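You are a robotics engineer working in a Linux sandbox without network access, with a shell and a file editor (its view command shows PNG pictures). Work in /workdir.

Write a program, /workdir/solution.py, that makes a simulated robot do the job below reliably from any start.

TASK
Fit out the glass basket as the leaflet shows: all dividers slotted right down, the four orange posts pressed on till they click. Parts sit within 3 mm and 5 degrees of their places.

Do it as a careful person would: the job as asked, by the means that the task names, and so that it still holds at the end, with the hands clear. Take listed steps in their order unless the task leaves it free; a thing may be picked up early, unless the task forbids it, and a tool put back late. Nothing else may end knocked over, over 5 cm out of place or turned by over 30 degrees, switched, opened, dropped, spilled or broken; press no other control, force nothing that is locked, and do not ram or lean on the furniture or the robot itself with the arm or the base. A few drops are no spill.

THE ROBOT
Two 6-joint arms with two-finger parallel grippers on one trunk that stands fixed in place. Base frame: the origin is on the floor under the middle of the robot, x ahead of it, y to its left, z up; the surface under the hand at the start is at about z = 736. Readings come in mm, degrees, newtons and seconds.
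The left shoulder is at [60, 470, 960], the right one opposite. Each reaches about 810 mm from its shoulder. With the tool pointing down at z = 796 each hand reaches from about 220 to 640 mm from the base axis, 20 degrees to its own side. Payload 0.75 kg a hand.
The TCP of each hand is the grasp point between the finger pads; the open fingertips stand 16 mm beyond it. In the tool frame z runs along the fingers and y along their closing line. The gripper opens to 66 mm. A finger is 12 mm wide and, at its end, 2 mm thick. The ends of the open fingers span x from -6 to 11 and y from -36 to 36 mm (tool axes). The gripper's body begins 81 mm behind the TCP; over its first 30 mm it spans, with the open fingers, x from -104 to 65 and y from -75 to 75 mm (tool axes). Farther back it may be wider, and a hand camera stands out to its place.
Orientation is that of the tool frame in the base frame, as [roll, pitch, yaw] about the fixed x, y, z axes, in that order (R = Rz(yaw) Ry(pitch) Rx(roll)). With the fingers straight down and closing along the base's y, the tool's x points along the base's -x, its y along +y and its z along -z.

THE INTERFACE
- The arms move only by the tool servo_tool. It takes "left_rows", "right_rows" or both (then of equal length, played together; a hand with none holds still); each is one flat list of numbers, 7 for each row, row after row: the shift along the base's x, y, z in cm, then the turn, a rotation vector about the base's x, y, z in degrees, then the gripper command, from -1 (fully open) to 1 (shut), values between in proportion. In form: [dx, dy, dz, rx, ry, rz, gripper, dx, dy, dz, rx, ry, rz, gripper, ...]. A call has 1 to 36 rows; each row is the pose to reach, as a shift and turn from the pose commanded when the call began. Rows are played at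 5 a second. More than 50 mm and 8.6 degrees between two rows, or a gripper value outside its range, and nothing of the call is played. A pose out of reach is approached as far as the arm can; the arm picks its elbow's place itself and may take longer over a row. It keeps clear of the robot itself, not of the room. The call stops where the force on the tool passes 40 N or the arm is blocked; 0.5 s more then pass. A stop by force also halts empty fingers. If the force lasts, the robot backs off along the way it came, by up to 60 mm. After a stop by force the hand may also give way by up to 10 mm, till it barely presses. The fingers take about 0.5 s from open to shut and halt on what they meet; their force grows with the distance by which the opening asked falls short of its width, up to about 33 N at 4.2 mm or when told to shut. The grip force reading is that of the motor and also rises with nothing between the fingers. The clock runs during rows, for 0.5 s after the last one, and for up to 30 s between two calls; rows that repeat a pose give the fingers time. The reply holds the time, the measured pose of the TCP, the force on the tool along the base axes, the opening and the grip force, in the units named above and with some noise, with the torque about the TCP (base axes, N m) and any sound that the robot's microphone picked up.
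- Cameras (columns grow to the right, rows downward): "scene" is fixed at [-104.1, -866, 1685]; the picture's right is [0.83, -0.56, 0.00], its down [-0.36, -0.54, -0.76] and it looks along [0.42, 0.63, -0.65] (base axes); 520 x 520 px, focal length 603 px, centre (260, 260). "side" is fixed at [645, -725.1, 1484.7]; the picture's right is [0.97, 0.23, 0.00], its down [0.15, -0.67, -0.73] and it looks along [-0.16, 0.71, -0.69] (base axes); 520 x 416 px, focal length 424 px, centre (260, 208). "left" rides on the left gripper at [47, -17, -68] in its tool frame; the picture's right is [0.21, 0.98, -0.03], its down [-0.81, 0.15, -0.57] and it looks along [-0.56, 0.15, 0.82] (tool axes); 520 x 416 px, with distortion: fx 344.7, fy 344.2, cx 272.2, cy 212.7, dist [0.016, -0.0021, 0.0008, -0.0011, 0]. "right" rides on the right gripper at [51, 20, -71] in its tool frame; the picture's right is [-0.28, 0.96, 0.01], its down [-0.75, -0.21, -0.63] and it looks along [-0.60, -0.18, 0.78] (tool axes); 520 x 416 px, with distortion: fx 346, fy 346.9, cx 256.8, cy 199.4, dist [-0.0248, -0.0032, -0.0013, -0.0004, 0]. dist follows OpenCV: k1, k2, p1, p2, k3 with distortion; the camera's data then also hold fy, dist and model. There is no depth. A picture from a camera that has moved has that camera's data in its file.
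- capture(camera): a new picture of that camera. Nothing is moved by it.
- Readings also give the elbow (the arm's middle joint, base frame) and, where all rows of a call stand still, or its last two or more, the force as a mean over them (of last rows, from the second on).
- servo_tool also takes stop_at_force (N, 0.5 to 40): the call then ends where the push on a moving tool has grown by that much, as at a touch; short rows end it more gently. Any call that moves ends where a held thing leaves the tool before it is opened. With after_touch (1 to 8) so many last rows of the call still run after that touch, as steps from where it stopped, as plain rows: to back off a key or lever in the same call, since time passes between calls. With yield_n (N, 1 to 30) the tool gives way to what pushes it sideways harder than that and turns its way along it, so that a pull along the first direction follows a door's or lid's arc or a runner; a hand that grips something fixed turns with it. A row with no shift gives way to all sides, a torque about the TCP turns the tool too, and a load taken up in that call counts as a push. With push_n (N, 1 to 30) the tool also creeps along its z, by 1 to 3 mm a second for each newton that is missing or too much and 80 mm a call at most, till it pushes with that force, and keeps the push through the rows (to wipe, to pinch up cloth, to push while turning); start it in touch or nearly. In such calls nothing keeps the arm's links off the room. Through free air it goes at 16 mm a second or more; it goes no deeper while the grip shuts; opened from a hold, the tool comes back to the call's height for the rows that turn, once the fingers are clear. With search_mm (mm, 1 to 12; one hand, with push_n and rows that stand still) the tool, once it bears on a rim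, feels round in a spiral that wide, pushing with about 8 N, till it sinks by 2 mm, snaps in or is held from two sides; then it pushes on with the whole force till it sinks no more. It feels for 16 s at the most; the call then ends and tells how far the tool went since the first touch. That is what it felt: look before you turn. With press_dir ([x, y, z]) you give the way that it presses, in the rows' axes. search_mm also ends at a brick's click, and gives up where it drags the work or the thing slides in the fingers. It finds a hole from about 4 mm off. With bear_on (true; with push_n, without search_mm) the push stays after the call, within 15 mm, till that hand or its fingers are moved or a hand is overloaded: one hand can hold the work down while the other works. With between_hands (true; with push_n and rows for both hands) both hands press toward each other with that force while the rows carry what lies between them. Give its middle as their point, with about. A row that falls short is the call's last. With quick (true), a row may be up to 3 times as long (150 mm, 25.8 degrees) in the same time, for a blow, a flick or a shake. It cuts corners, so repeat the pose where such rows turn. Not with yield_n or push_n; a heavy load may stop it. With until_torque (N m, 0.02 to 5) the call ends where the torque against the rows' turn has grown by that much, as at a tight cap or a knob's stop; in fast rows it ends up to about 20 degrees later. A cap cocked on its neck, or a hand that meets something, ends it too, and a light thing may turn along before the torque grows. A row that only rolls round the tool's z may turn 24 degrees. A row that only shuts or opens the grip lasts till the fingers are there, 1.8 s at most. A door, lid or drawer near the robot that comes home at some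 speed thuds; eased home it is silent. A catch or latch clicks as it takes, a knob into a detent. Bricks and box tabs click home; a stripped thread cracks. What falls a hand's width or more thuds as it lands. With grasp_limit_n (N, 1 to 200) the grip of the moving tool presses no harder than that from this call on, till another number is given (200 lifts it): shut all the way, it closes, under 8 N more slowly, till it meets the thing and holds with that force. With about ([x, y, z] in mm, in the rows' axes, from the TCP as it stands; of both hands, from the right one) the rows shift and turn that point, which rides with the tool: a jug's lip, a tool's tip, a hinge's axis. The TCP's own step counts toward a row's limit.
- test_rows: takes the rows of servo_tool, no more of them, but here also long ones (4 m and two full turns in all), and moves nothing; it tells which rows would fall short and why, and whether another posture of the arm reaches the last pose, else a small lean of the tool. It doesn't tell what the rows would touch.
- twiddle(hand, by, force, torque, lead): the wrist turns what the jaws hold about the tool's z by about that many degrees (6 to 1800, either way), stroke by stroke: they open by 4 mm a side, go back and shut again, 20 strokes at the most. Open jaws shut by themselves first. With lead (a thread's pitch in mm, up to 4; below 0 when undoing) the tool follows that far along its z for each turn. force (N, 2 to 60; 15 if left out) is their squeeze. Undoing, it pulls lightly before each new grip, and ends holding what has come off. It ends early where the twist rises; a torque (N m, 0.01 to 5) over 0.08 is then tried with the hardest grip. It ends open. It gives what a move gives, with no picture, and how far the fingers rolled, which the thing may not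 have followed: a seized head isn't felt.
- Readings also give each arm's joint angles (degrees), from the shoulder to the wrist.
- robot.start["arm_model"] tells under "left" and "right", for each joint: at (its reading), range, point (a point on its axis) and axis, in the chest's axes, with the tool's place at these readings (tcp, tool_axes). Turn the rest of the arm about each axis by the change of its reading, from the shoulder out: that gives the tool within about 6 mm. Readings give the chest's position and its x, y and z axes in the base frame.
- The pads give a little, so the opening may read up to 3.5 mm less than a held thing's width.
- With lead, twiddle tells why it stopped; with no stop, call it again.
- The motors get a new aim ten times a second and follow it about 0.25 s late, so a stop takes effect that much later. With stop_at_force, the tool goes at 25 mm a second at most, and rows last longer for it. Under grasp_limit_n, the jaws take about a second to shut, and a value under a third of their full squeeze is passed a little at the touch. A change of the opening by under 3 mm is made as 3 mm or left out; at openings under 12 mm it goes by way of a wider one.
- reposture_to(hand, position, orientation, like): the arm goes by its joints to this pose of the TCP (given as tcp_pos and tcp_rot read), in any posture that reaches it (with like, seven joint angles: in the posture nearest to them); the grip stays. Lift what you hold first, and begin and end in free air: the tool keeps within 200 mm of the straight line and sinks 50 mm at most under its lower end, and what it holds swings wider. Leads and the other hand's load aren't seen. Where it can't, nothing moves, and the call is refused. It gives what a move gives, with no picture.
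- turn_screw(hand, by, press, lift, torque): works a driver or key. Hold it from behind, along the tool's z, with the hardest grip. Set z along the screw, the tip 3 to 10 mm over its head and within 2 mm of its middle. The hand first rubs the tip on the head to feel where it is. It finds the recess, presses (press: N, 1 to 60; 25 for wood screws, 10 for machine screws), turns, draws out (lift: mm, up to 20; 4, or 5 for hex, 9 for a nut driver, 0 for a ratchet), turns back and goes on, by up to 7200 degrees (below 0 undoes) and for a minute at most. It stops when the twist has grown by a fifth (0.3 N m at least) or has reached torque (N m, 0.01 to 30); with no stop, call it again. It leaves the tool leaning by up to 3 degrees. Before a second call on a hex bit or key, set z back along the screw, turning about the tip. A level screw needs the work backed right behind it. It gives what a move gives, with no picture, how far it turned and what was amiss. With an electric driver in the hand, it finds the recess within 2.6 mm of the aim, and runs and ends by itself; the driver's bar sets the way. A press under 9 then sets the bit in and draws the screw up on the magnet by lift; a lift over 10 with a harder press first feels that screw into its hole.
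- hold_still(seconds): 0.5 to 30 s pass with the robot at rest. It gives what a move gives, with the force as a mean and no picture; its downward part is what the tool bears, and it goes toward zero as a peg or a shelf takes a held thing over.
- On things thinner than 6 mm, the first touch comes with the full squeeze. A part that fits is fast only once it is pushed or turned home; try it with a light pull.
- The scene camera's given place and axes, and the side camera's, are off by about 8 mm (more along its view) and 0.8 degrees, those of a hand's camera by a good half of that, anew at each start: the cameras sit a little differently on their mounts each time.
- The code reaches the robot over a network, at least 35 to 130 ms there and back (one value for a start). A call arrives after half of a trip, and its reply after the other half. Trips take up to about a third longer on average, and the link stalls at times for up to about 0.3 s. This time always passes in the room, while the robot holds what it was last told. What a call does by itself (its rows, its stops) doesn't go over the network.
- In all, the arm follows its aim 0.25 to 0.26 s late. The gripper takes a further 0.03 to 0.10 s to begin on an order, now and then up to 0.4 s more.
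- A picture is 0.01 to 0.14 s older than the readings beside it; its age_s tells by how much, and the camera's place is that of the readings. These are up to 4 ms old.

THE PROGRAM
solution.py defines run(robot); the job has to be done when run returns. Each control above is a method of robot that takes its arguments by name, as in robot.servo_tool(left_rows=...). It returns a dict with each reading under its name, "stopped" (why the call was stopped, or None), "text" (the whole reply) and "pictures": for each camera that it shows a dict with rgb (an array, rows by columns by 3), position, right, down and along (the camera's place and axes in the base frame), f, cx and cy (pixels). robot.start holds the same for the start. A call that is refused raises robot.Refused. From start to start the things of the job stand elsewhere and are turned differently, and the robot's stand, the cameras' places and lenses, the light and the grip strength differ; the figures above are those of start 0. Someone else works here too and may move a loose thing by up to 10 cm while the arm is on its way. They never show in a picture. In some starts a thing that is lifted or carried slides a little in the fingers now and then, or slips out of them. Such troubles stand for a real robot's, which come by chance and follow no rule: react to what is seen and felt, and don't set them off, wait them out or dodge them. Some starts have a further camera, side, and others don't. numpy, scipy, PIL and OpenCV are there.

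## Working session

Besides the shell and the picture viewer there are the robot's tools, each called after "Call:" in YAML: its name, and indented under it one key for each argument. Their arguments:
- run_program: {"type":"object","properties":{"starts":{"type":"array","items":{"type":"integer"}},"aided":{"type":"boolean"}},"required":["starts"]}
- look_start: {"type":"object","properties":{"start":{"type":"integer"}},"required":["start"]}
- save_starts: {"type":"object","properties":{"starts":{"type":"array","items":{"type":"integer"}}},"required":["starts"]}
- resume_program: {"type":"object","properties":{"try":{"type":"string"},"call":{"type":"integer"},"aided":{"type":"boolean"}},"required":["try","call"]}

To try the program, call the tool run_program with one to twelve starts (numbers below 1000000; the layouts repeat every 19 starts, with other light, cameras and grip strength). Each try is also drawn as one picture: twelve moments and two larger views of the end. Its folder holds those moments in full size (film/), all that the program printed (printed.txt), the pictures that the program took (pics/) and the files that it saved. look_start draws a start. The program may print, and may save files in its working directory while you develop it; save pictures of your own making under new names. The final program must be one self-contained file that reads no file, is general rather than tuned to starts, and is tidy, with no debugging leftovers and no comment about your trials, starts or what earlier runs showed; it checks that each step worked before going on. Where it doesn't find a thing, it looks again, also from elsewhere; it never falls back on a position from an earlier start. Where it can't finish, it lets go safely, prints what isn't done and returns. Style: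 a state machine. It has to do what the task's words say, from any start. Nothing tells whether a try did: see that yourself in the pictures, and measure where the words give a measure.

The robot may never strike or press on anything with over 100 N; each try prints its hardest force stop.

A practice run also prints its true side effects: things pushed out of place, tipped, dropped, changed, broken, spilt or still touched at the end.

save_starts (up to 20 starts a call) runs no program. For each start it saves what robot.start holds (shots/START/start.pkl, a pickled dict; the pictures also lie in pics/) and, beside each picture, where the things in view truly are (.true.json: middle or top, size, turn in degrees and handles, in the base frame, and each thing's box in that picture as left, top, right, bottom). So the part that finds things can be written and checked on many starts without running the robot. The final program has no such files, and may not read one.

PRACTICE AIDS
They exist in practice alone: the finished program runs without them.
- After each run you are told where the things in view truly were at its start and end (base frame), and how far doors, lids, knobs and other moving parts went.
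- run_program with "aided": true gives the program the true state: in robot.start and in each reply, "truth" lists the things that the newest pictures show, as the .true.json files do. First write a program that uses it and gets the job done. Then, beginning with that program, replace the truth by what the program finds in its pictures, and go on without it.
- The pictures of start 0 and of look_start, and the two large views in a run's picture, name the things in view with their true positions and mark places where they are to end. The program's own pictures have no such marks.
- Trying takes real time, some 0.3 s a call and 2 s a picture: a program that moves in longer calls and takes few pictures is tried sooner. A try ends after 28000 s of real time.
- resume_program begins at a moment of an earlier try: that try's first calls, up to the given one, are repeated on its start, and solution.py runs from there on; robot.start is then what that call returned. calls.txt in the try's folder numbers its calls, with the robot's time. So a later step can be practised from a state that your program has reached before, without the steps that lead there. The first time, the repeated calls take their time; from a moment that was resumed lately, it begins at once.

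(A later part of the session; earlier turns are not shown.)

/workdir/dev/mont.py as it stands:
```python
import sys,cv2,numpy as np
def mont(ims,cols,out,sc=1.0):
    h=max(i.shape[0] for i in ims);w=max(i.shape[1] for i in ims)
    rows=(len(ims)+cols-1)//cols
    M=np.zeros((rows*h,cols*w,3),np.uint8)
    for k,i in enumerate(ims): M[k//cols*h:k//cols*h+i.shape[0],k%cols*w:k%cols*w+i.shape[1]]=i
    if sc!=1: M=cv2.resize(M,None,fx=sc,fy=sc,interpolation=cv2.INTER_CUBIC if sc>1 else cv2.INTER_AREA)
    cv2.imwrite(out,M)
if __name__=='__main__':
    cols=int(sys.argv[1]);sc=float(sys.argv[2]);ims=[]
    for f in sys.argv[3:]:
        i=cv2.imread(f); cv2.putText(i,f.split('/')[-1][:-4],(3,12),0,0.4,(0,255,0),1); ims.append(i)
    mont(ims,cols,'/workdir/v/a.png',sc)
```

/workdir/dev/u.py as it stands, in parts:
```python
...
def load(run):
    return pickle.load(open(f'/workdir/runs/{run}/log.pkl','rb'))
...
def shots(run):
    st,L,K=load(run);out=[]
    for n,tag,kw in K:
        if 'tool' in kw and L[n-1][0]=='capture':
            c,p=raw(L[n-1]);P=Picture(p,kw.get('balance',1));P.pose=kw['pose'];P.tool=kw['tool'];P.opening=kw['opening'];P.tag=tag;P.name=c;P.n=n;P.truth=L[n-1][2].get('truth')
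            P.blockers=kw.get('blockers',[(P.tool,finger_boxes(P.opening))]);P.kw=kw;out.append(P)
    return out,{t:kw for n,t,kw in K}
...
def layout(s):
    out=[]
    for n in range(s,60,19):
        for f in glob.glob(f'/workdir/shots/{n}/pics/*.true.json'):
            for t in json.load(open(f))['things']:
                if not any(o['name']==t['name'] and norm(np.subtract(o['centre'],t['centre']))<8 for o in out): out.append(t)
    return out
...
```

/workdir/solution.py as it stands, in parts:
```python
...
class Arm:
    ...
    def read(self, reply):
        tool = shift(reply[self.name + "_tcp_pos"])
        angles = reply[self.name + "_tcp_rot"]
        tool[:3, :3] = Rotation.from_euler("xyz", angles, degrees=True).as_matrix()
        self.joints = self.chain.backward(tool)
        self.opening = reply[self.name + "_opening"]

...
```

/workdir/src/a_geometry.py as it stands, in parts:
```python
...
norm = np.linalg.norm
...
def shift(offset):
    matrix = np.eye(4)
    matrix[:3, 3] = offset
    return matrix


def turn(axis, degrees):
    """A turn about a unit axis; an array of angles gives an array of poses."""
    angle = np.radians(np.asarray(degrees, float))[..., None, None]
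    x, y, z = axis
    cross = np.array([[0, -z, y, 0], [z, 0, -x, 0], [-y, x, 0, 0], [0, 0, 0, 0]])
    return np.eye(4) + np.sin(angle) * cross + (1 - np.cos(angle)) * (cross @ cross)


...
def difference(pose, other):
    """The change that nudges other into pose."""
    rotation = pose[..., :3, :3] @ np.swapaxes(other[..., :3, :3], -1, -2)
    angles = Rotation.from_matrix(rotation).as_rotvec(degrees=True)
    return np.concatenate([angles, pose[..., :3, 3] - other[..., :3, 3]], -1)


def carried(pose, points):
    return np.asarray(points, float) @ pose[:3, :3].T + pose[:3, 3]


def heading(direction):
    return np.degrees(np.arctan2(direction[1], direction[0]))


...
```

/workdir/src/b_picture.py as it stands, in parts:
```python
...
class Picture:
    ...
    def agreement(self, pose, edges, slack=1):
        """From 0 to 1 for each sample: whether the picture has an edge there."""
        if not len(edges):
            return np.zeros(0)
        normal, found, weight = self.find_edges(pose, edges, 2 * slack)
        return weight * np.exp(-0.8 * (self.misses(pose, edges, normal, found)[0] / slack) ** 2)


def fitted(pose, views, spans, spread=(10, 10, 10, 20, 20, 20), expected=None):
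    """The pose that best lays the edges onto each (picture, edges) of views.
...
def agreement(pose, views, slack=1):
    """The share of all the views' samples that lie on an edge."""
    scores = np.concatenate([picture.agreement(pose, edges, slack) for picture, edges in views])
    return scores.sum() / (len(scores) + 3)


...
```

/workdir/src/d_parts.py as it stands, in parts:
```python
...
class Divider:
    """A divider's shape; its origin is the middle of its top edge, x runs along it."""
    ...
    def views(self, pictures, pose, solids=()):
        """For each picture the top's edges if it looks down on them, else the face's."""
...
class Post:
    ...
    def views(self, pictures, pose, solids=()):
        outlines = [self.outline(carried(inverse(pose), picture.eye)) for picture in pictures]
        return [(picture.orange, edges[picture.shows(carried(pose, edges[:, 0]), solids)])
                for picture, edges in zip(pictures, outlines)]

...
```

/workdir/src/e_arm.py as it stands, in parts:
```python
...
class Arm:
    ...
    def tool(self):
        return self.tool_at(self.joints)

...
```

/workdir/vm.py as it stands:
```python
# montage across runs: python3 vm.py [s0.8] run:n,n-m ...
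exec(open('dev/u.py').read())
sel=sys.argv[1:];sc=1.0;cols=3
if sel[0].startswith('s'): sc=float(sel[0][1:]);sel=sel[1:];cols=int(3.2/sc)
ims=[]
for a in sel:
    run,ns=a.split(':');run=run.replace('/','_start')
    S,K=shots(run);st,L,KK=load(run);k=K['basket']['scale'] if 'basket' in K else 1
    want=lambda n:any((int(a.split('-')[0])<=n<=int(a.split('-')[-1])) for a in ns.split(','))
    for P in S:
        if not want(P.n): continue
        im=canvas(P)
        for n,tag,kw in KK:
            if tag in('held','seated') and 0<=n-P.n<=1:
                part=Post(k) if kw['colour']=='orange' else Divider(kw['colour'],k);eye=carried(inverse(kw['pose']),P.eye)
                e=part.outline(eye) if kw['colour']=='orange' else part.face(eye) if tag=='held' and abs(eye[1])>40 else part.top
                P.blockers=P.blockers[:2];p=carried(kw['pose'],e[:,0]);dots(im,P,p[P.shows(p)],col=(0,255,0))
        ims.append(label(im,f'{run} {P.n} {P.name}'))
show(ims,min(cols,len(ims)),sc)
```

```bash
cd /workdir && cp solution.py v/sol_011.py && cat > st.py <<'E'
# odd events in the notes of runs
import glob,re,sys,numpy as np
np.set_printoptions(precision=2,suppress=True,linewidth=200)
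for f in sorted(glob.glob(f'runs/{sys.argv[1]}*/notes.txt')):
    L=open(f).read().split('\n');print('==',f[5:-10])
    for i,l in enumerate(L):
        v=[float(x) for x in re.findall(r'-?\d+\.\d*',l)];o=0
        if '] corners' in l and (abs(v[2]-v[5])>7 or max(abs(v[k]) for k in (0,1,3,4))>2.6): o=1
        if '] basket' in l and max(map(abs,v))>3.5: o=1
        if 'TROUBLE' in l or 'Error' in l or ('REPLY' in l and "{'heard': 'snap'}" not in l) or 'is_at' in l: o=1
        if 'followed' in l and (v[0]<0.55 or max(map(abs,v[1:]))>3): o=1
        if '] seated' in l and (v[0]<0.65 or abs(v[6])>1.3 or abs(v[2])>.3): o=1
        if '] in fingers' in l and (max(map(abs,v[-3:]))>4.5 or abs(v[-5])>2.5 or min(v[:2])<0.5): o=1
        if '] on peg' in l and v[5]>9: o=1
        if o: print('  ',re.sub(' +',' ',l)[:150])
E
python3 st.py 011
```

```text
== 011_start10
   [170] divider followed 0.51 [ 0. -0. -0.05 0.03 0.54 0.01]
   [194] divider followed 0.52 [-0. 0. 0.05 1. 0.11 0.01]
   [218] divider followed 0.48 [-0. 0. -0.02 -0. 0.11 0.01]
   [306] on peg [-0.1 -0.29 -0.15 1.28 -1. 11.91] [0.4, -0.1, 7.9]
   [331] on peg [ 0.27 -0.34 0.19 0.42 0.78 12.18] [-1.4, -0.7, 6.9]
== 011_start11
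   [80] in fingers [0.16 0.68 0.27] 232 7 [ 0.04 -0.08 0.02 -12.15 -0.06 -0.21]
   [80] in fingers [0.35 0.44 0.08] 225 7 [ 0.01 31.41 0.02 0.17 0.01 -45.79]
   [80] in fingers [0.28 0.43 0.19] 231 12 [ 0. 31.78 0.01 -31.59 0.01 -36.72]
   [86] seated 0.73 [ 0. 0.36 0.02 0. -0.3 -2.16]
   [105] in fingers [0.1 0.73 0.42] 211 13 [-0.01 -0.02 -0.07 13.7 0.17 -0.49]
   [105] in fingers [0.52 0.29 0.06] 184 3 [-0.06 -0.64 -0.04 -0.57 -0.11 16.26]
   [105] in fingers [0.31 0.29 0.03] 208 21 [ 0. 12.72 0.01 4.09 0. -37.44]
   [194] divider followed 0.59 [-0. -0. 0.08 -4.93 -0.81 0.01]
   [204] in fingers [0.38 0.78 0.66] 228 14 [-0.04 -0.16 0.03 -0.35 -0.05 -0.36]
   [204] in fingers [0.74 0.79 0.64] 221 14 [-0.03 -0.12 0.02 5.06 -0.07 -0.49]
   [204] in fingers [0.14 0.68 0.66] 206 14 [-0.01 -0.09 0.01 23.13 -0.02 -0.31]
   [204] in fingers [0.14 0.68 0.67] 223 14 [ -0.04 -0.18 0.03 -11.35 -0.07 -0.47]
   [204] in fingers [0.09 0.66 0.65] 209 14 [ -0.03 -0.22 0.03 -18.32 -0.09 -0.52]
   [219] divider followed 0.63 [ 0. 0. 0.11 -3.82 -1.47 0.01]
   [231] in fingers [0.34 0.78 0.66] 228 14 [-0.03 -0.51 0.05 0.56 -0.13 -0.31]
   [231] in fingers [0.87 0.76 0.66] 221 14 [ 0.01 -0.46 0.03 5.77 -0.07 -0.21]
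   [231] in fingers [0.15 0.68 0.65] 208 13 [-0.02 -0.47 0.05 23.27 -0.09 -0.14]
   [231] in fingers [0.11 0.7 0.65] 206 14 [ -0.04 -0.58 0.05 -18.07 -0.17 -0.54]
   [231] in fingers [0.36 0.23 0.18] 220 12 [ 0. 6.78 0.01 6.22 0.04 -6.08]
   [254] in fingers [0.39 0.8 0.67] 219 14 [-0.01 -0.19 0.03 -1.72 -0.01 0.65]
   [254] in fingers [0.16 0.32 0.24] 233 18 [ -0.01 16.45 -0.06 -5.04 0.17 -42.2 ]
   [254] in fingers [0.23 0.37 0.02] 231 18 [ 0.04 18.04 -0.02 -8.98 0.16 -38.11]
   [254] in fingers [0.29 0.21 0.21] 199 9 [-0.02 9.67 -0.11 10.91 0.15 10.48]
   [282] seated 0.66 [ 0. 0.34 0.01 0. -0.45 -0.32]
   [337] on peg [-0.33 -0.36 -0.05 1.75 -0.32 12.48] [-2.0, 0.5, 6.3]
   [363] on peg [ 0.38 -0.42 -0.07 1.01 1.34 12.75] [-2.3, -0.5, 6.5]
   [392] on peg [-0.11 -0.7 -0.59 1.58 -2.26 11.86] [0.3, 2.5, 10.9]
== 011_start12
   [148] in fingers [0.09 0.72 0.41] 189 20 [-0.09 -0.13 -0.05 18.84 0.02 -0.35]
   [148] in fingers [0.07 0.75 0.16] 210 10 [ -0.04 -0.22 -0.05 -19.5 0.03 -0.56]
   [148] in fingers [0.41 0.21 0. ] 200 7 [ 0.02 4.64 -0.02 2.55 -0.03 9.78]
   [187] in fingers [0.11 0.75 0.56] 204 14 [ -0.03 -0.19 0.11 -14.89 -0.35 0.5 ]
   [187] in fingers [0.63 0.22 0.06] 231 15 [ 0.03 0.35 0.02 1.97 0.04 -13.87]
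   [187] in fingers [0.33 0.22 0.13] 206 5 [ 0.02 10.22 -0.03 9.61 0.04 9.43]
   [213] in fingers [0.36 0.77 0.54] 226 13 [-0. -0.13 0.16 0.97 -0.23 0.26]
   [213] in fingers [0.13 0.67 0.58] 204 14 [-0.01 -0.07 0.14 17.64 -0.2 0.3 ]
   [213] in fingers [0.57 0.32 0. ] 232 14 [ 0.06 -0.43 -0. 2.93 0.17 -13.23]
   [213] in fingers [0.35 0.19 0.25] 210 12 [ -0. 11.48 -0.03 7.8 0.12 -11.93]
   [250] in fingers [0.52 0.25 0.02] 207 8 [ 0.06 0.31 0.07 -0.31 0.25 -1.74]
   [250] in fingers [0.79 0.78 0.3 ] 213 4 [ 0.05 -2.49 -0.04 -2.1 0.06 -6.08]
   [250] in fingers [0.3 0.12 0. ] 195 0 [ 0.01 -14.05 0.02 -7.89 0.01 -19.45]
   [250] in fingers [0.13 0.18 0. ] 190 0 [ 0.01 -9.64 -0. -24.57 0.01 -16.56]
   [250] in fingers [0.32 0.14 0. ] 183 0 [ 0.01 -17.29 -0.02 -4.02 -0.03 -27.28]
   [277] in fingers [0.52 0.21 0.03] 218 14 [ 0.03 1.02 0.07 -1.66 0.05 -0.21]
   [277] in fingers [0.84 0.78 0.64] 216 14 [ 0.1 4.45 0.15 0.36 0.12 -4.81]
   [277] in fingers [0.46 0.34 0. ] 220 18 [ -0.01 9.21 0.02 1.99 -0.04 -16.92]
   [277] in fingers [0.6 0.45 0.1 ] 233 16 [ 0.01 4.49 -0.04 -0.13 0.29 -17.64]
   [277] in fingers [0.18 0.32 0. ] 222 17 [ 0.01 9.55 0. 17.01 -0.03 -19.4 ]
   [323] on peg [ 0.01 -0.28 0.01 0.43 -1.17 11.86] [-0.9, 1.0, 8.3]
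   [334] post followed [0.95] [0. 0. 0. 4.27 3.95 0.11]
   [347] in fingers [0.91 0.9 ] [-0. 0.6 -0. -6.61 -0.39 0.69]
   [386] on peg [-0.45 -0.11 -0.11 2.7 -0.72 10.82] [-1.7, 0.5, 11.6]
== 011_start13
   [356] on peg [ 0.08 -0.63 -0.05 1.64 0.03 11.7 ] [-2.0, 0.8, 8.3]
   [383] post followed [0.44] [ 0. 0. -0. -7.83 -3.94 0.01]
   [383] TROUBLE picking the part is no longer there
== 011_start14
   [262] is_at [(161, 0.71), (110, 0.66)]
   [289] on peg [-0.15 -0.69 -0.14 0.74 -0.39 11.82] [-0.9, -0.6, 6.0]
   [317] on peg [ 0.09 -0.55 0.08 1.73 0.37 11.63] [-2.1, -1.8, 5.6]
   [342] on peg [-0.27 -0.6 -0.26 2.02 -1.23 11.02] [-0.7, 0.9, 9.7]
== 011_start15
   [146] in fingers [0.46 0.36 0.58] 233 9 [-0. 1.66 -0.01 0.31 -0.03 -0.64]
   [146] in fingers [0.73 0.76 0.75] 232 10 [-0.04 5.49 0.05 1.47 -0.31 -6.5 ]
   [146] in fingers [0.12 0.71 0.49] 234 10 [ 0. 5.59 0.12 -10.86 -0.23 -5.47]
   [146] in fingers [0.31 0.3 0.09] 238 14 [ 0.02 18.24 0.06 -10.49 -0.08 -38.35]
   [146] in fingers [0.38 0.36 0.1 ] 237 12 [ 0.01 -0.25 0.04 -1.79 -0.08 -19.67]
   [186] seated 0.77 [ 0. -0.32 -0. -0. -0.39 0.05]
   [199] in fingers [0.68 0.16 0.61] 214 18 [ 0.04 1.86 0.05 2.19 0.07 -0.04]
   [199] in fingers [0.86 0.88 0.72] 216 19 [ 0.11 4.27 0.14 3.26 -0.15 -6.14]
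   [199] in fingers [0.17 0.76 0.77] 222 18 [ 0.04 4.27 0.13 17.84 -0.18 -7.27]
   [199] in fingers [0.45 0.22 0.24] 208 16 [ -0.03 14.5 -0.05 7.75 -0.12 -20.11]
   [266] divider followed 0.64 [-0. -0. 0.05 -4.85 -1.29 -0. ]
   [278] in fingers [0.31 0.83 0.74] 223 19 [ 0.04 -0.67 0.12 1.11 -0.22 0.94]
   [278] in fingers [0.87 0.83 0.74] 224 20 [ 0.07 -0.64 0.12 6.33 -0.22 1. ]
   [278] in fingers [0.47 0.32 0.17] 216 16 [-0. 6.68 0.03 10.95 -0. -3.9 ]
   [278] in fingers [0.42 0.37 0.26] 238 24 [ -0.01 -0.61 0.04 6.62 0. -21.59]
   [278] in fingers [0.12 0.32 0.13] 218 16 [-0.01 6.38 -0.04 20.75 0.1 -5.7 ]
   [324] on peg [ 0.14 -0.35 -0.17 1.13 -0.25 11.02] [0.5, -0.6, 7.7]
   [391] TROUBLE choosing no part is in reach for the near left post
   [416] TROUBLE choosing no part is in reach for the near left post
   [441] TROUBLE choosing no part is in reach for the near left post
== 011_start16
   [169] divider followed 0.72 [ 0. 0. -0.04 -5.12 0.46 0. ]
   [179] in fingers [0.41 0.84 0.58] 226 15 [ 0.04 -0.49 -0.05 0.45 0.02 -0.6 ]
   [179] in fingers [0.09 0.71 0.5 ] 205 14 [ 0.02 -0.41 -0. 21.09 0.06 -0.41]
   [179] in fingers [0.06 0.73 0.6 ] 204 15 [ 0.02 -0.47 -0.01 -19.55 0.07 -0.75]
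   [179] in fingers [0.52 0.28 0.18] 232 18 [ 0.01 -0.77 0.06 2.9 0.02 -13.75]
   [233] in fingers [0.46 0.22 0. ] 192 12 [-0.02 -0.11 0.01 0.16 -0.04 0.56]
   [233] in fingers [0.87 0.83 0.49] 208 9 [-0.08 4.68 0.09 3.1 -0.15 -6.38]
   [233] in fingers [0.08 0.68 0.49] 201 11 [ -0.02 4.6 0.01 -13.84 -0.08 -5.06]
   [233] in fingers [0.06 0.67 0.51] 210 11 [-0.04 4.62 0.03 21.03 -0.07 -7.89]
   [233] in fingers [0.33 0.25 0. ] 198 0 [-0. 13.72 0.02 10.48 -0.02 0.56]
   [306] on peg [-0.37 -0.67 -0.06 2.28 0.33 13.07] [-0.8, 0.5, 6.7]
   [340] on peg [ 0.07 -0.4 -0.05 0.81 0.84 11.47] [0.7, 0.7, 7.8]
== 011_start17
== 011_start18
   [61] divider followed 0.45 [ 0. 0. 0.09 -1. -0.08 0.01]
   [78] in fingers [0.14 0.76 0.52] 227 13 [ 0.07 0.03 0.03 -17.66 -0.01 -0.42]
   [78] in fingers [0.51 0.24 0.65] 229 11 [-0.04 -2.7 -0.03 -1.53 -0.2 6.23]
   [78] in fingers [0.32 0.32 0.36] 223 16 [ -0.02 9.19 -0.11 -2.32 0.19 -25.02]
   [88] divider followed 0.46 [-0. 0. 0.01 -1.02 0.17 0.01]
   [127] in fingers [0.1 0.72 0.08] 205 11 [ 0.06 0.2 0.07 -19.24 -0.12 -0.36]
   [127] in fingers [0.16 0.32 0.25] 214 24 [ 0.02 12.66 0.06 5.3 -0.15 -35.73]
   [127] in fingers [0.27 0.29 0.14] 218 29 [ 0.01 18.55 0.01 -0.66 -0.01 -46.15]
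   [148] in fingers [0.18 0.67 0.38] 217 20 [-0.03 -0.04 -0.02 21.29 -0.04 0.05]
   [148] in fingers [0.05 0.64 0.38] 203 12 [ -0.03 -0.08 -0.01 -27.71 0.02 -0.08]
   [148] in fingers [0.37 0.27 0. ] 204 0 [ 0.02 5.31 -0.04 4.9 0.01 13.31]
   [174] divider followed 0.64 [-0. -0. -0.07 -3.95 -0.64 0.01]
   [184] in fingers [0.36 0.76 0.76] 223 14 [-0. 0.03 -0.02 -1.08 0.02 0.34]
   [184] in fingers [0.78 0.77 0.74] 226 14 [ 0.05 0.08 -0.06 4.54 0.01 0.42]
   [184] in fingers [0.1 0.65 0.77] 225 15 [ -0.02 0.01 -0.02 -15.17 0.01 0.29]
   [184] in fingers [0.05 0.65 0.74] 228 14 [-0.02 -0.05 -0. 23.85 -0.03 0.2 ]
   [261] in fingers [0.08 0.61 0.54] 214 16 [-0.07 0.07 -0.08 19.01 0.03 0.22]
   [261] in fingers [0.28 0.3 0.22] 218 18 [ -0.04 14.99 -0.05 4.86 0.06 -29.66]
   [261] in fingers [0.2 0.31 0.22] 224 18 [ -0.02 14.93 -0.11 23.67 0.12 -34.56]
   [301] on peg [-0.18 -0.27 0.19 1.58 0.2 11.69] [-3.5, 2.0, 8.2]
   [328] on peg [ 0.29 -0.57 0.07 1.4 -0.17 12.74] [-1.3, 1.1, 6.4]
== 011_start20
   [71] in fingers [0.37 0.33 0.33] 233 19 [ 0.01 0.63 -0.17 -1.05 0.41 -3.8 ]
   [71] in fingers [0.77 0.67 0.65] 236 20 [ 0.12 0.16 -0.12 -1.77 0.16 -24.01]
   [71] in fingers [0.11 0.65 0.55] 214 20 [ 0.12 0.29 -0.03 14.86 0.24 -23.94]
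   [71] in fingers [0.11 0.64 0.55] 214 21 [ 0.12 0.32 -0.04 14.87 0.22 -23.92]
   [71] in fingers [0.1 0.62 0.44] 238 20 [ 0.09 0.36 -0.02 -16.36 0.26 -23.74]
   [126] in fingers [0.6 0.41 0. ] 222 12 [-0.01 0.68 -0.01 1.01 -0. -2.01]
   [126] in fingers [0.65 0.66 0.14] 221 8 [ 0. 4.58 0.02 2.4 -0.03 -5.64]
   [126] in fingers [0.45 0.49 0. ] 211 3 [ -0.01 28.73 -0.01 -28.22 -0.04 -39.77]
   [126] in fingers [0.38 0.46 0.11] 223 29 [ 0. 25.41 -0.01 -26.83 -0.07 -42.06]
   [126] in fingers [0.34 0.42 0. ] 221 14 [ 0.02 13.33 0.04 0.35 0.06 -32.02]
   [141] seated 0.72 [-0. 0.38 0. 0. 0.53 0.09]
   [167] in fingers [0.65 0.34 0. ] 231 0 [ 0.04 -0.43 -0.09 1.42 0.11 -1.7 ]
   [167] in fingers [0.8 0.7 0. ] 232 0 [ 0.02 -3.66 -0.07 0.32 0.03 -5.84]
   [167] in fingers [0.13 0.63 0.12] 218 4 [ 0. -3.58 -0.08 18.95 -0.03 -4.45]
   [167] in fingers [0.15 0.63 0. ] 211 0 [ 0.02 -3.51 -0.02 -24.12 0. -7.15]
   [167] in fingers [0.3 0.35 0.27] 227 4 [ 0.01 -27.67 -0. 25.62 -0. -69.24]
   [191] in fingers [0.75 0.32 0.75] 213 11 [ 0. 1.42 -0.07 3.77 0.27 -0.04]
   [191] in fingers [0.89 0.86 0.78] 215 12 [ 0. 3.11 -0.08 4.46 0.13 -3.55]
   [191] in fingers [0.13 0.7 0.75] 197 12 [ -0.02 3.04 -0.06 -26.15 0.19 -1.83]
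   [191] in fingers [0.44 0.33 0.17] 222 16 [ -0.01 3.15 -0.01 3.57 -0.08 -24.56]
   [191] in fingers [0.3 0.26 0.18] 199 5 [ 0.01 11.23 -0.02 10.4 0.03 5.48]
   [216] in fingers [0.68 0.37 0.74] 209 11 [-0. 1.75 -0.07 3.3 0.26 -0.04]
   [216] in fingers [0.87 0.83 0.76] 209 10 [ 0. 4. -0.09 4.2 0.08 -4.59]
   [216] in fingers [0.11 0.68 0.79] 194 12 [ -0.01 3.91 -0.06 -21.55 0.12 -2.82]
   [216] in fingers [0.41 0.28 0.42] 213 12 [ 0.02 11.01 0.01 5.48 0.01 -18.63]
   [216] in fingers [0.29 0.24 0.26] 205 5 [ 0. 15.07 -0.02 10.38 -0.05 -5.92]
   [234] divider followed 0.52 [-0. 0. 0.11 -2. 0.14 0.01]
   [328] on peg [-0.45 -0.67 -0.03 1.06 -0.49 12.06] [-1.3, 0.6, 4.8]
== 011_start21
   [234] in fingers [0.6 0.38 0.63] 227 6 [ 0.04 -0.28 0.06 0.96 0.08 1.21]
   [234] in fingers [0.59 0.32 0.22] 219 8 [ -0.01 1.62 -0.18 2.19 0.37 -17.01]
   [311] in fingers [0.6 0.21 0.1 ] 203 4 [ 0. -0.09 -0.12 0.75 0.01 -1.73]
   [311] in fingers [0.86 0.83 0.16] 203 2 [ 0. -2.63 -0.08 -0.93 0.08 -5.93]
   [311] in fingers [0.04 0.7 0. ] 209 0 [ -0.01 -2.65 -0.01 -16.24 -0.03 -6.74]
   [311] in fingers [0.36 0.23 0. ] 185 0 [ 0. -12.96 0.01 -8.1 -0.01 -8.59]
   [311] in fingers [0.43 0.17 0.07] 201 6 [ 0.01 -6.5 0.04 -2.59 -0.02 -24.44]
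   [315] corners [-0.37 -2.8 48.16 -0.38 0.15 49.61]
   [340] on peg [-0.23 -0.33 -0.1 0.64 -0.67 12.56] [-7.6, 2.5, 8.3]
== 011_start3
   [104] in fingers [0.78 0.78 0.56] 216 8 [ 0.05 2.65 0.01 0.86 0.04 -3.89]
   [104] corners [-1.33 -0.18 53.57 -1.7 -0.4 37.79]
   [188] in fingers [0.41 0.86 0.69] 214 16 [ 0.01 -0.09 -0.03 0.5 0.12 -0.14]
   [188] in fingers [0.1 0.76 0.73] 201 18 [ 0.01 -0.05 -0.05 -18.65 0.12 -0.14]
   [188] in fingers [0.05 0.73 0.73] 217 16 [ 0.02 -0.04 -0.06 20.43 0.1 -0.06]
   [188] in fingers [0.63 0.28 0.37] 231 22 [ 0.11 0.07 0.01 2.65 0.19 -13.41]
   [215] in fingers [0.46 0.28 0.27] 213 22 [ 0. -6.54 -0.08 -0.65 0.24 -9.54]
   [215] in fingers [0.65 0.42 0.12] 213 22 [ 0.03 -0.29 -0.12 3.25 0.51 -13.36]
   [215] in fingers [0.45 0.43 0.31] 239 24 [ -0.05 0.08 -0.04 3.2 0.26 -22.9 ]
   [219] in fingers [0.08 0.83 0.55] 209 18 [ 0.04 0.06 0.02 -18.4 0.05 0.12]
   [219] in fingers [0.6 0.47 0.1 ] 219 22 [ -0.1 -0.14 -0.14 0.08 0.37 -11.62]
   [219] in fingers [0.51 0.29 0. ] 209 20 [ -0.01 5.16 -0.04 2.36 0.03 -13.36]
   [353] on peg [ 0.27 -0.65 -0.07 1.33 0.21 12.92] [0.0, 1.2, 6.0]
   [429] on peg [ 0.45 -0.79 -0.09 1.5 0.35 10.94] [-1.8, -0.2, 9.4]
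```

```bash
cd /workdir && python3 vm.py s0.8 011/13:383 011/12:334,346,347 011/20:70,71 011/11:85,86 011/10:218 011/18:61 011/14:261,262; grep -h '] post \[\|====.*post\|plan' runs/011_start15/notes.txt | tail -22 | cut -c1-150;  grep -h '] post \[' runs/011_start13/notes.txt
```

```text
[407] post [284.77 709.79   4.01] [0.23 0.06 0.63 0.56]
[416] post [ 315.66 -118.86    3.98] [0.53 0.   0.   0.  ]
[416] post [ 387.73 -426.43    4.01] [0.43 0.39 0.75 0.  ]
[416] post [ 422.53 -252.9     4.16] [0.96 0.96 0.96 0.95]
[416] post [ 662.88 -189.44    4.09] [0.96 0.96 0.96 0.96]
[416] post [281.16  23.54   4.  ] [0.36 0.76 0.   0.  ]
[416] post [ 387.72 -426.42    4.01] [0.43 0.39 0.75 0.  ]
[416] post [ 397.83 -469.8     4.  ] [0.41 0.35 0.   0.69]
[416] ==== near left post
[432] post [243.18 186.25   4.  ] [0.7  0.63 0.   0.  ]
[432] post [249.24 162.74   4.  ] [0.   0.77 0.   0.  ]
[432] post [237.57 212.27   4.  ] [0.48 0.6  0.   0.  ]
[432] post [221.98 276.93   4.  ] [0.   0.65 0.   0.  ]
[432] post [283.8  709.69   4.  ] [0.23 0.06 0.51 0.56]
[441] post [ 315.36 -119.44    3.98] [0.54 0.   0.   0.  ]
[441] post [ 387.62 -425.69    3.99] [0.46 0.39 0.75 0.  ]
[441] post [ 422.37 -252.58    4.18] [0.96 0.96 0.96 0.95]
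[441] post [ 662.74 -189.31    4.14] [0.96 0.96 0.96 0.96]
[441] post [280.8   23.73   3.99] [0.37 0.71 0.   0.  ]
[441] post [ 387.63 -425.68    3.99] [0.46 0.39 0.75 0.  ]
[441] post [ 399.2  -475.59    3.98] [0.42 0.37 0.   0.75]
[441] ==== near left post
[48] post [291.2   43.86   4.  ] [0.81 0.69 0.   0.  ]
[48] post [325.58 247.88   4.01] [0.37 0.63 0.   0.  ]
[48] post [389.25 206.55   4.09] [0.96 0.96 0.   0.  ]
[48] post [663.94 170.6    4.02] [0.96 0.96 0.96 0.96]
[48] post [298.76  87.51   3.99] [0.   0.78 0.   0.  ]
[48] post [306.66 134.84   4.06] [0.16 0.65 0.   0.  ]
[48] post [306.71 134.93   4.05] [0.17 0.65 0.   0.  ]
[48] post [325.83 248.81   4.  ] [0.37 0.6  0.   0.  ]
[48] post [359.48 454.19   4.01] [0.54 0.43 0.   0.  ]
[48] post [396.02 482.66   4.  ] [0.4  0.71 0.   0.  ]
[48] post [518.69 463.78   4.  ] [0.   0.   0.59 0.  ]
[57] post [ 114.4  -670.74    4.01] [0.32 0.85 0.   0.  ]
[57] post [ 183.2  -611.24    4.02] [0.38 0.58 0.   0.  ]
[57] post [ 326.22 -485.04    4.19] [0.96 0.96 0.96 0.94]
[57] post [ 583.86 -504.99    4.1 ] [0.96 0.96 0.96 0.96]
[57] post [ 186.98 -592.53    4.  ] [0.29 0.51 0.   0.  ]
[399] post [325.59 247.68   4.01] [0.37 0.6  0.   0.  ]
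[399] post [388.95 206.71   4.1 ] [0.96 0.96 0.   0.  ]
[399] post [298.82  87.14   4.  ] [0.   0.74 0.   0.  ]
[399] post [306.43 132.86   3.99] [0.13 0.59 0.   0.  ]
[399] post [306.57 133.84   3.98] [0.16 0.59 0.   0.  ]
[399] post [325.21 246.02   3.99] [0.37 0.59 0.   0.  ]
[399] post [395.93 482.6    3.99] [0.3  0.73 0.   0.  ]
[399] post [518.05 463.68   4.  ] [0.  0.  0.6 0. ]
[408] post [ 119.58 -671.72    4.01] [0.52 0.55 0.   0.  ]
[408] post [ 183.41 -610.93    4.02] [0.4  0.57 0.   0.  ]
[408] post [ 325.91 -485.1     4.2 ] [0.96 0.96 0.96 0.94]
[408] post [ 186.89 -593.35    4.02] [0.3  0.53 0.   0.  ]
```

View /workdir/v/a.png

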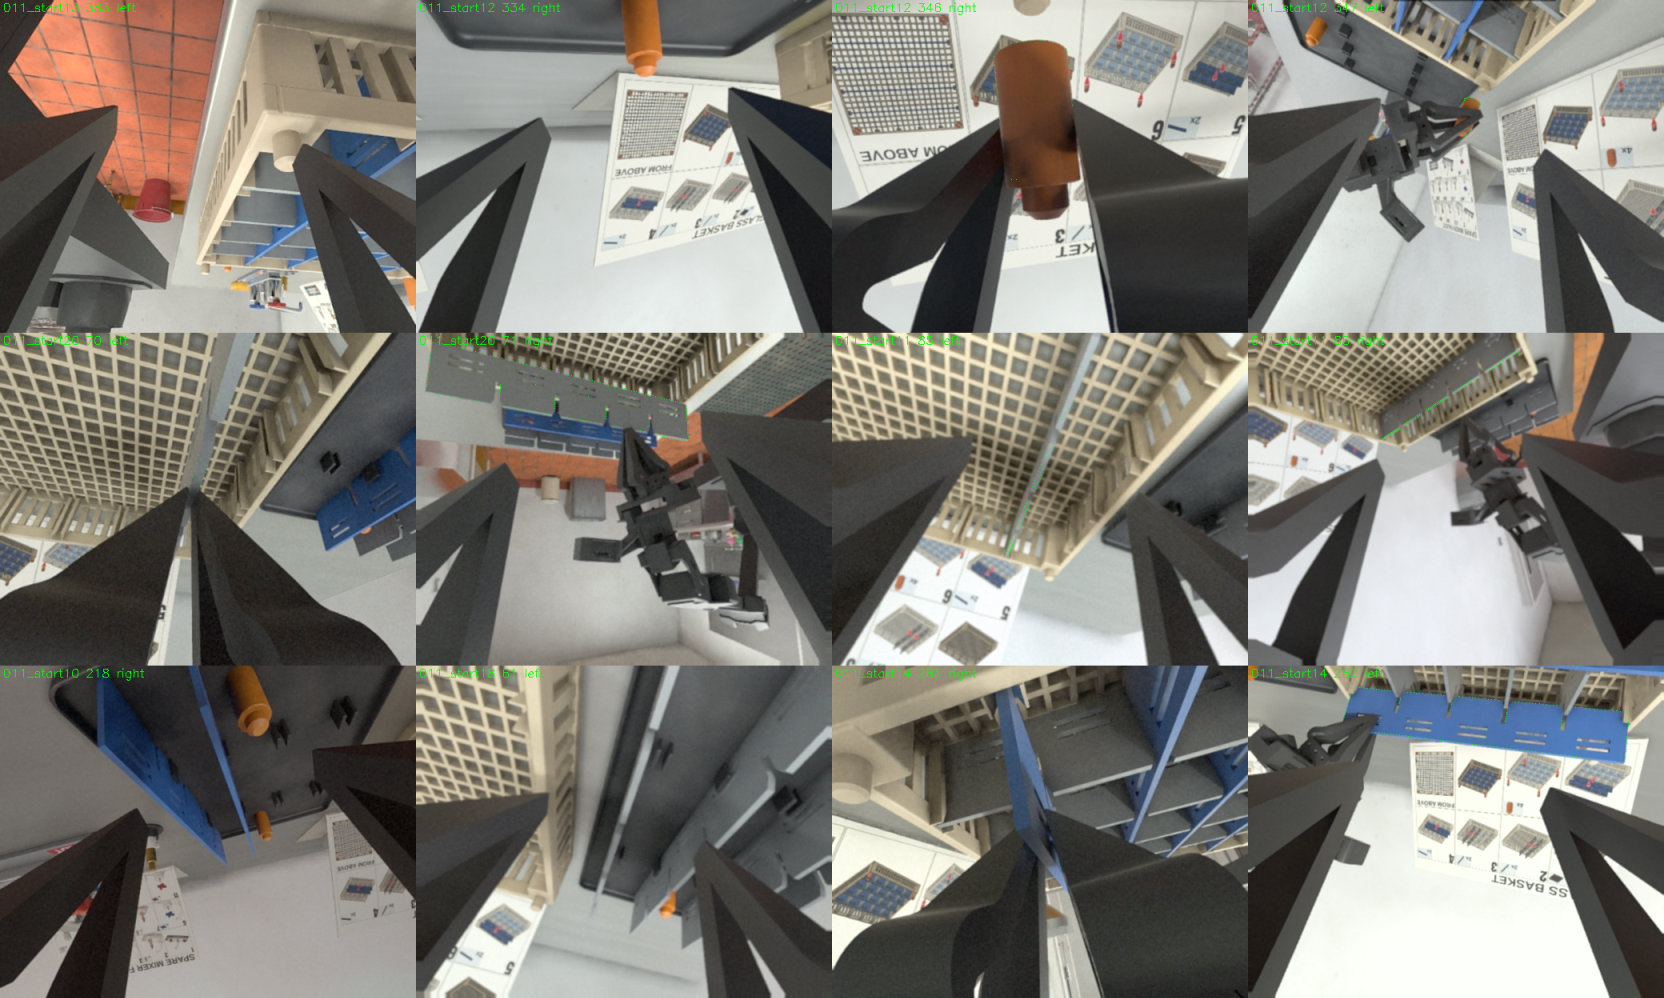

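```bash
cd /workdir
python3 - <<'E'
exec(open('dev/u.py').read())
import re
for f in sorted(glob.glob('runs/011*/notes.txt')):
    out='';
    for l in open(f):
        v=[float(x) for x in re.findall(r'-?\d+\.\d*',l)]
        if '] on peg' in l: out+=f' | {v[5]:.0f}:'
        if 'snap' in l: out+='*'
        if '] post off' in l: out+=f' ({np.hypot(v[3],v[4]):.1f},{v[5]:.1f})'
    print(f[9:-10],out)
for run in ['010_start3','011_start20','011_start3']:
    st,L,K=load(run);out=[]
    for l in open(f'runs/{run}/notes.txt'):
        if '] shut' in l:
            n=int(l[1:l.index(']')]);name,kw,d=L[n];h=[k for k in kw if k.endswith('_rows')][0][:-5]
            out.append(f"{L[n-1][2][h+'_force'][2]:.0f}>{d[h+'_force'][2]:.0f}>{L[n+1][2].get(h+'_force',[0,0,0])[2]:.0f} o{d[h+'_opening']:.1f} g{d[h+'_grip_force']:.0f}")
    print(run,' | '.join(out))
# things that moved
for f in sorted(glob.glob('runs/01[01]*/log.pkl')):
    run=f[5:-8];st,L,K=load(run);s=int(run.split('start')[1]);T=layout(s%19);seen=set()
    for n,(name,kw,d) in enumerate(L):
        if name!='capture': continue
        tr=d.get('truth') or []
        if isinstance(tr,dict): tr=tr.get('things',[])
        b=[t for t in tr if 'basket' in t['name']]
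        for t in tr:
            same=[o for o in T if o['name']==t['name']]
            if not same: continue
            dd=min(norm(np.subtract(o['centre'],t['centre'])[:2]) for o in same);dz=t['centre'][2]-same[0]['centre'][2]
            B=[o for o in T if 'basket' in o['name']][0]
            if dd>8 and abs(dz)<22 and (norm(np.subtract(B['centre'],t['centre'])[:2])>215 or (n<70 and 'basket' in t['name'])):
                key=(t['name'],round(dd/10))
                if key not in seen: seen.add(key);print(run,n,t['name'],round(dd),round(dz))
E
```

```text
start10  | 12:* (1.0,0.3) | 12:* (1.3,0.0) | 6: (0.8,0.8)* (0.8,-0.6) | 6: (1.6,0.8)* (1.6,-0.3)
start11  | 12:* (1.2,0.4) | 13:* (1.2,0.7) | 12:* (1.1,0.1) | 6:* (1.3,-0.1)
start12  | 12:* (1.9,-0.1) | 7: (0.9,1.0)* (1.9,-0.4) | 11: (1.1,0.7)* (1.1,-0.3) | 4:* (1.1,-0.2)
start13  | 6:* (1.3,-0.3) | 12:* (1.7,0.2) | 5: (0.3,0.5)* (0.7,-1.3) | 5: (2.4,-0.0)* (2.3,-0.9)
start14  | 12: (0.7,1.5)* (0.7,-0.0) | 12:* (1.2,0.4) | 11:* (1.4,-1.5) | 7:* (1.1,0.2)
start15  | 11:* (1.2,0.3) | 7:* (0.4,-0.3)
start16  | 13:* (0.4,0.3) | 11:* (0.5,-0.1) | 8: (2.1,0.9) (2.2,1.0)* (2.0,-0.0) | 5: (0.9,0.4)* (1.1,-0.8)
start17  | 6:* (0.9,-0.5) | 8: (1.5,1.0)* (1.6,-0.1) | 6: (2.1,0.3)* (1.9,-0.7) | 6: (1.0,1.0) (1.0,1.0)* (0.8,-0.3)
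start18  | 12:* (1.1,-0.2) | 13:* (0.9,0.2) | 6: (2.2,1.4) (2.4,1.4)* (2.7,0.1) | 7: (1.0,1.4)* (1.4,0.2)
start20  | 12:* (1.0,0.5) | 6: (0.3,0.9) (0.4,0.9)* (0.8,-0.1) | 6:* (1.0,-0.3) | 5: (2.2,0.9) (2.0,1.0)* (2.1,-0.1)
start21  | 13:* (0.5,0.5) | 3:* (1.3,0.7) | 7: (2.3,0.6) (2.7,0.9)* (2.8,-0.5) | 8: (2.4,1.0)* (2.5,-0.5)
start3  | 5:* (1.0,0.9) | 13:* (1.1,0.3) | 8:* (2.2,-0.7) | 11: (0.7,1.3)* (0.5,-0.2)
010_start3 1>-6>-5 o3.2 g33 | 6>-4>-5 o3.2 g33 | 2>-5>-5 o3.2 g33 | 7>-5>-6 o3.2 g33 | 6>-4>-5 o3.2 g33 | 1>-6>-4 o3.2 g33 | 1>1>0 o0.0 g25
011_start20 6>-5>-4 o2.6 g26 | 6>-4>-4 o2.8 g26 | 0>-4>-5 o2.8 g26 | 6>-4>-4 o2.8 g26 | 2>-5>-4 o2.8 g26 | 5>-5>-5 o2.8 g26 | 5>-3>-5 o2.8 g26 | 8>-5>-3 o2.8 g26 | 0>-5>-3 o18.7 g26 | 3>-5>-4 o19.0 g26 | 2>-4>-4 o19.1 g26 | 0>-5>-4 o19.4 g26
011_start3 0>-5>-6 o3.2 g33 | 4>-5>-5 o3.2 g33 | 2>-5>-5 o3.2 g33 | 6>-5>-4 o3.2 g33 | 5>-4>-5 o3.2 g33 | -0>-6>-4 o3.2 g33 | 2>-3>-5 o3.2 g33 | 0>-4>-5 o3.2 g33 | 0>-4>-4 o21.1 g33 | -1>-3>-4 o21.1 g33 | -0>-4>-4 o21.6 g33 | 0>-3>-5 o21.3 g33
010_start1 5 black drain tray 629 0
010_start4 5 black drain tray 658 0
011_start10 5 black drain tray 699 0
011_start17 5 black drain tray 744 0
011_start18 3 black drain tray 675 0
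011_start20 5 black drain tray 629 0
```

```bash
cd /workdir && python3 - <<'E'
import re,glob
for f in sorted(glob.glob('runs/011*/notes.txt'))[5:11]:
    out='';
    for l in open(f):
        v=[float(x) for x in re.findall(r'-?\d+\.\d*',l)]
        if '] on peg' in l: out+=' |'
        if 'snap' in l: out+=' *'
        if ']   force' in l: out+=f' {v[2]:.0f}/{(v[0]**2+v[1]**2)**.5:.0f}'
    print(f[9:-10],out)
E
grep -A12 'on peg' runs/011_start16/notes.txt | grep 'press \|force' | sed -n 5,8p | cut -c1-220
cat > t12.py <<'E'
exec(open('dev/u.py').read())
import re
note=lambda *a:0
R=[];N=[]
for f in sorted(glob.glob('runs/011*/notes.txt')):
    run=f[5:-10];S,K=shots(run);k=K['basket']['scale'];S={P.n:P for P in S}
    for l in open(f):
        v=[float(x) for x in re.findall(r'-?\d+\.\d*',l)]
        if '====' in l: col=l.split()[2]
        if '] plan' in l: pos=v[-3:]
        if 'divider followed' in l:
            P=S[int(l[1:l.index(']')])];d=Divider(col,k);p0=shift(pos)@turn(Z,heading(P.tool[:3,1])-90)
            for off in (0,-17,17,-28,28,'r'):
                g=p0@(shift(off*Y) if off!='r' else turn(Z,12))
                pose=fitted(g,d.views([P],g),(8,5,3,2),(1e-3,1e-3,3,1e-3,10,0.1))
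                (pic,e),=d.views([P],pose)
                near=e[norm(carried(pose,e[:,0])-P.eye,axis=1)<230]
                sc=[agreement(pose,[(P,e)]),agreement(pose,[(P,near)]),agreement(pose,[(P,near*[[1],[1],[0],[1]])]),agreement(pose,[(P,e*[[1],[1],[0],[1]])]),len(near)]
                if off==0: R.append(sc);good=pose
                elif norm(difference(pose,good)*[3,3,3,1,1,1])>3: N.append(sc)
print(np.percentile(R,[0,5,25,50],axis=0));print(np.percentile(N,[50,90,97,100],axis=0))
E
python3 t12.py
```

```text
start15  | * 20/9 | * 19/5
start16  | * 21/5 | * 23/0 | 18/6 21/6 * 24/10 | 18/3 * 21/9
start17  | * 20/9 | 19/1 * 21/8 | 20/5 * 18/8 | 12/7 19/7 * 27/9
start18  | * 20/1 | * 24/3 | 16/7 16/8 * 21/10 | 14/7 * 20/7
start20  | * 23/6 | 19/8 21/3 * 28/12 | * 16/8 | 18/5 18/6 * 26/8
start21  | * 21/1 | * 20/7 | 13/5 16/5 * 22/8 | 13/7 * 18/8
[372] press 20 [ 0.    8.93  6.   -0.71  0.99 -0.  ] lag [ 0.1   2.89  1.19 -0.74  0.65  0.4 ] moved [ 0.27  0.24  0.26 -0.67  1.51 -8.29]
[372]   force [4.3, -4.7, 17.5] [-0.05, 0.01, 0.02] [ 0.17 -8.54 -7.57  0.86 -1.9  -0.04]
[376] press 28 [ 0.   12.46  8.24 -1.    1.31 -0.  ] lag [ 0.    3.4   1.44 -0.74  0.75 -0.04] moved [-0.07  0.12 -0.26 -0.13  0.06 -0.6 ]
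[376]   force [4.0, -4.8, 21.2] [0.12, -0.03, 0.06] [  0.08 -10.05  -8.52   1.02  -1.93  -0.  ]
[[ 0.45  0.61  0.61  0.5  48.  ]
 [ 0.52  0.72  0.7   0.68 54.  ]
 [ 0.63  0.84  0.84  0.79 60.75]
 [ 0.7   0.88  0.89  0.85 72.  ]]
[[  0.07   0.06   0.1    0.1   71.  ]
 [  0.19   0.22   0.31   0.27  89.  ]
 [  0.32   0.48   0.51   0.35  94.63]
 [  0.91   0.91   0.91   0.91 100.  ]]
```

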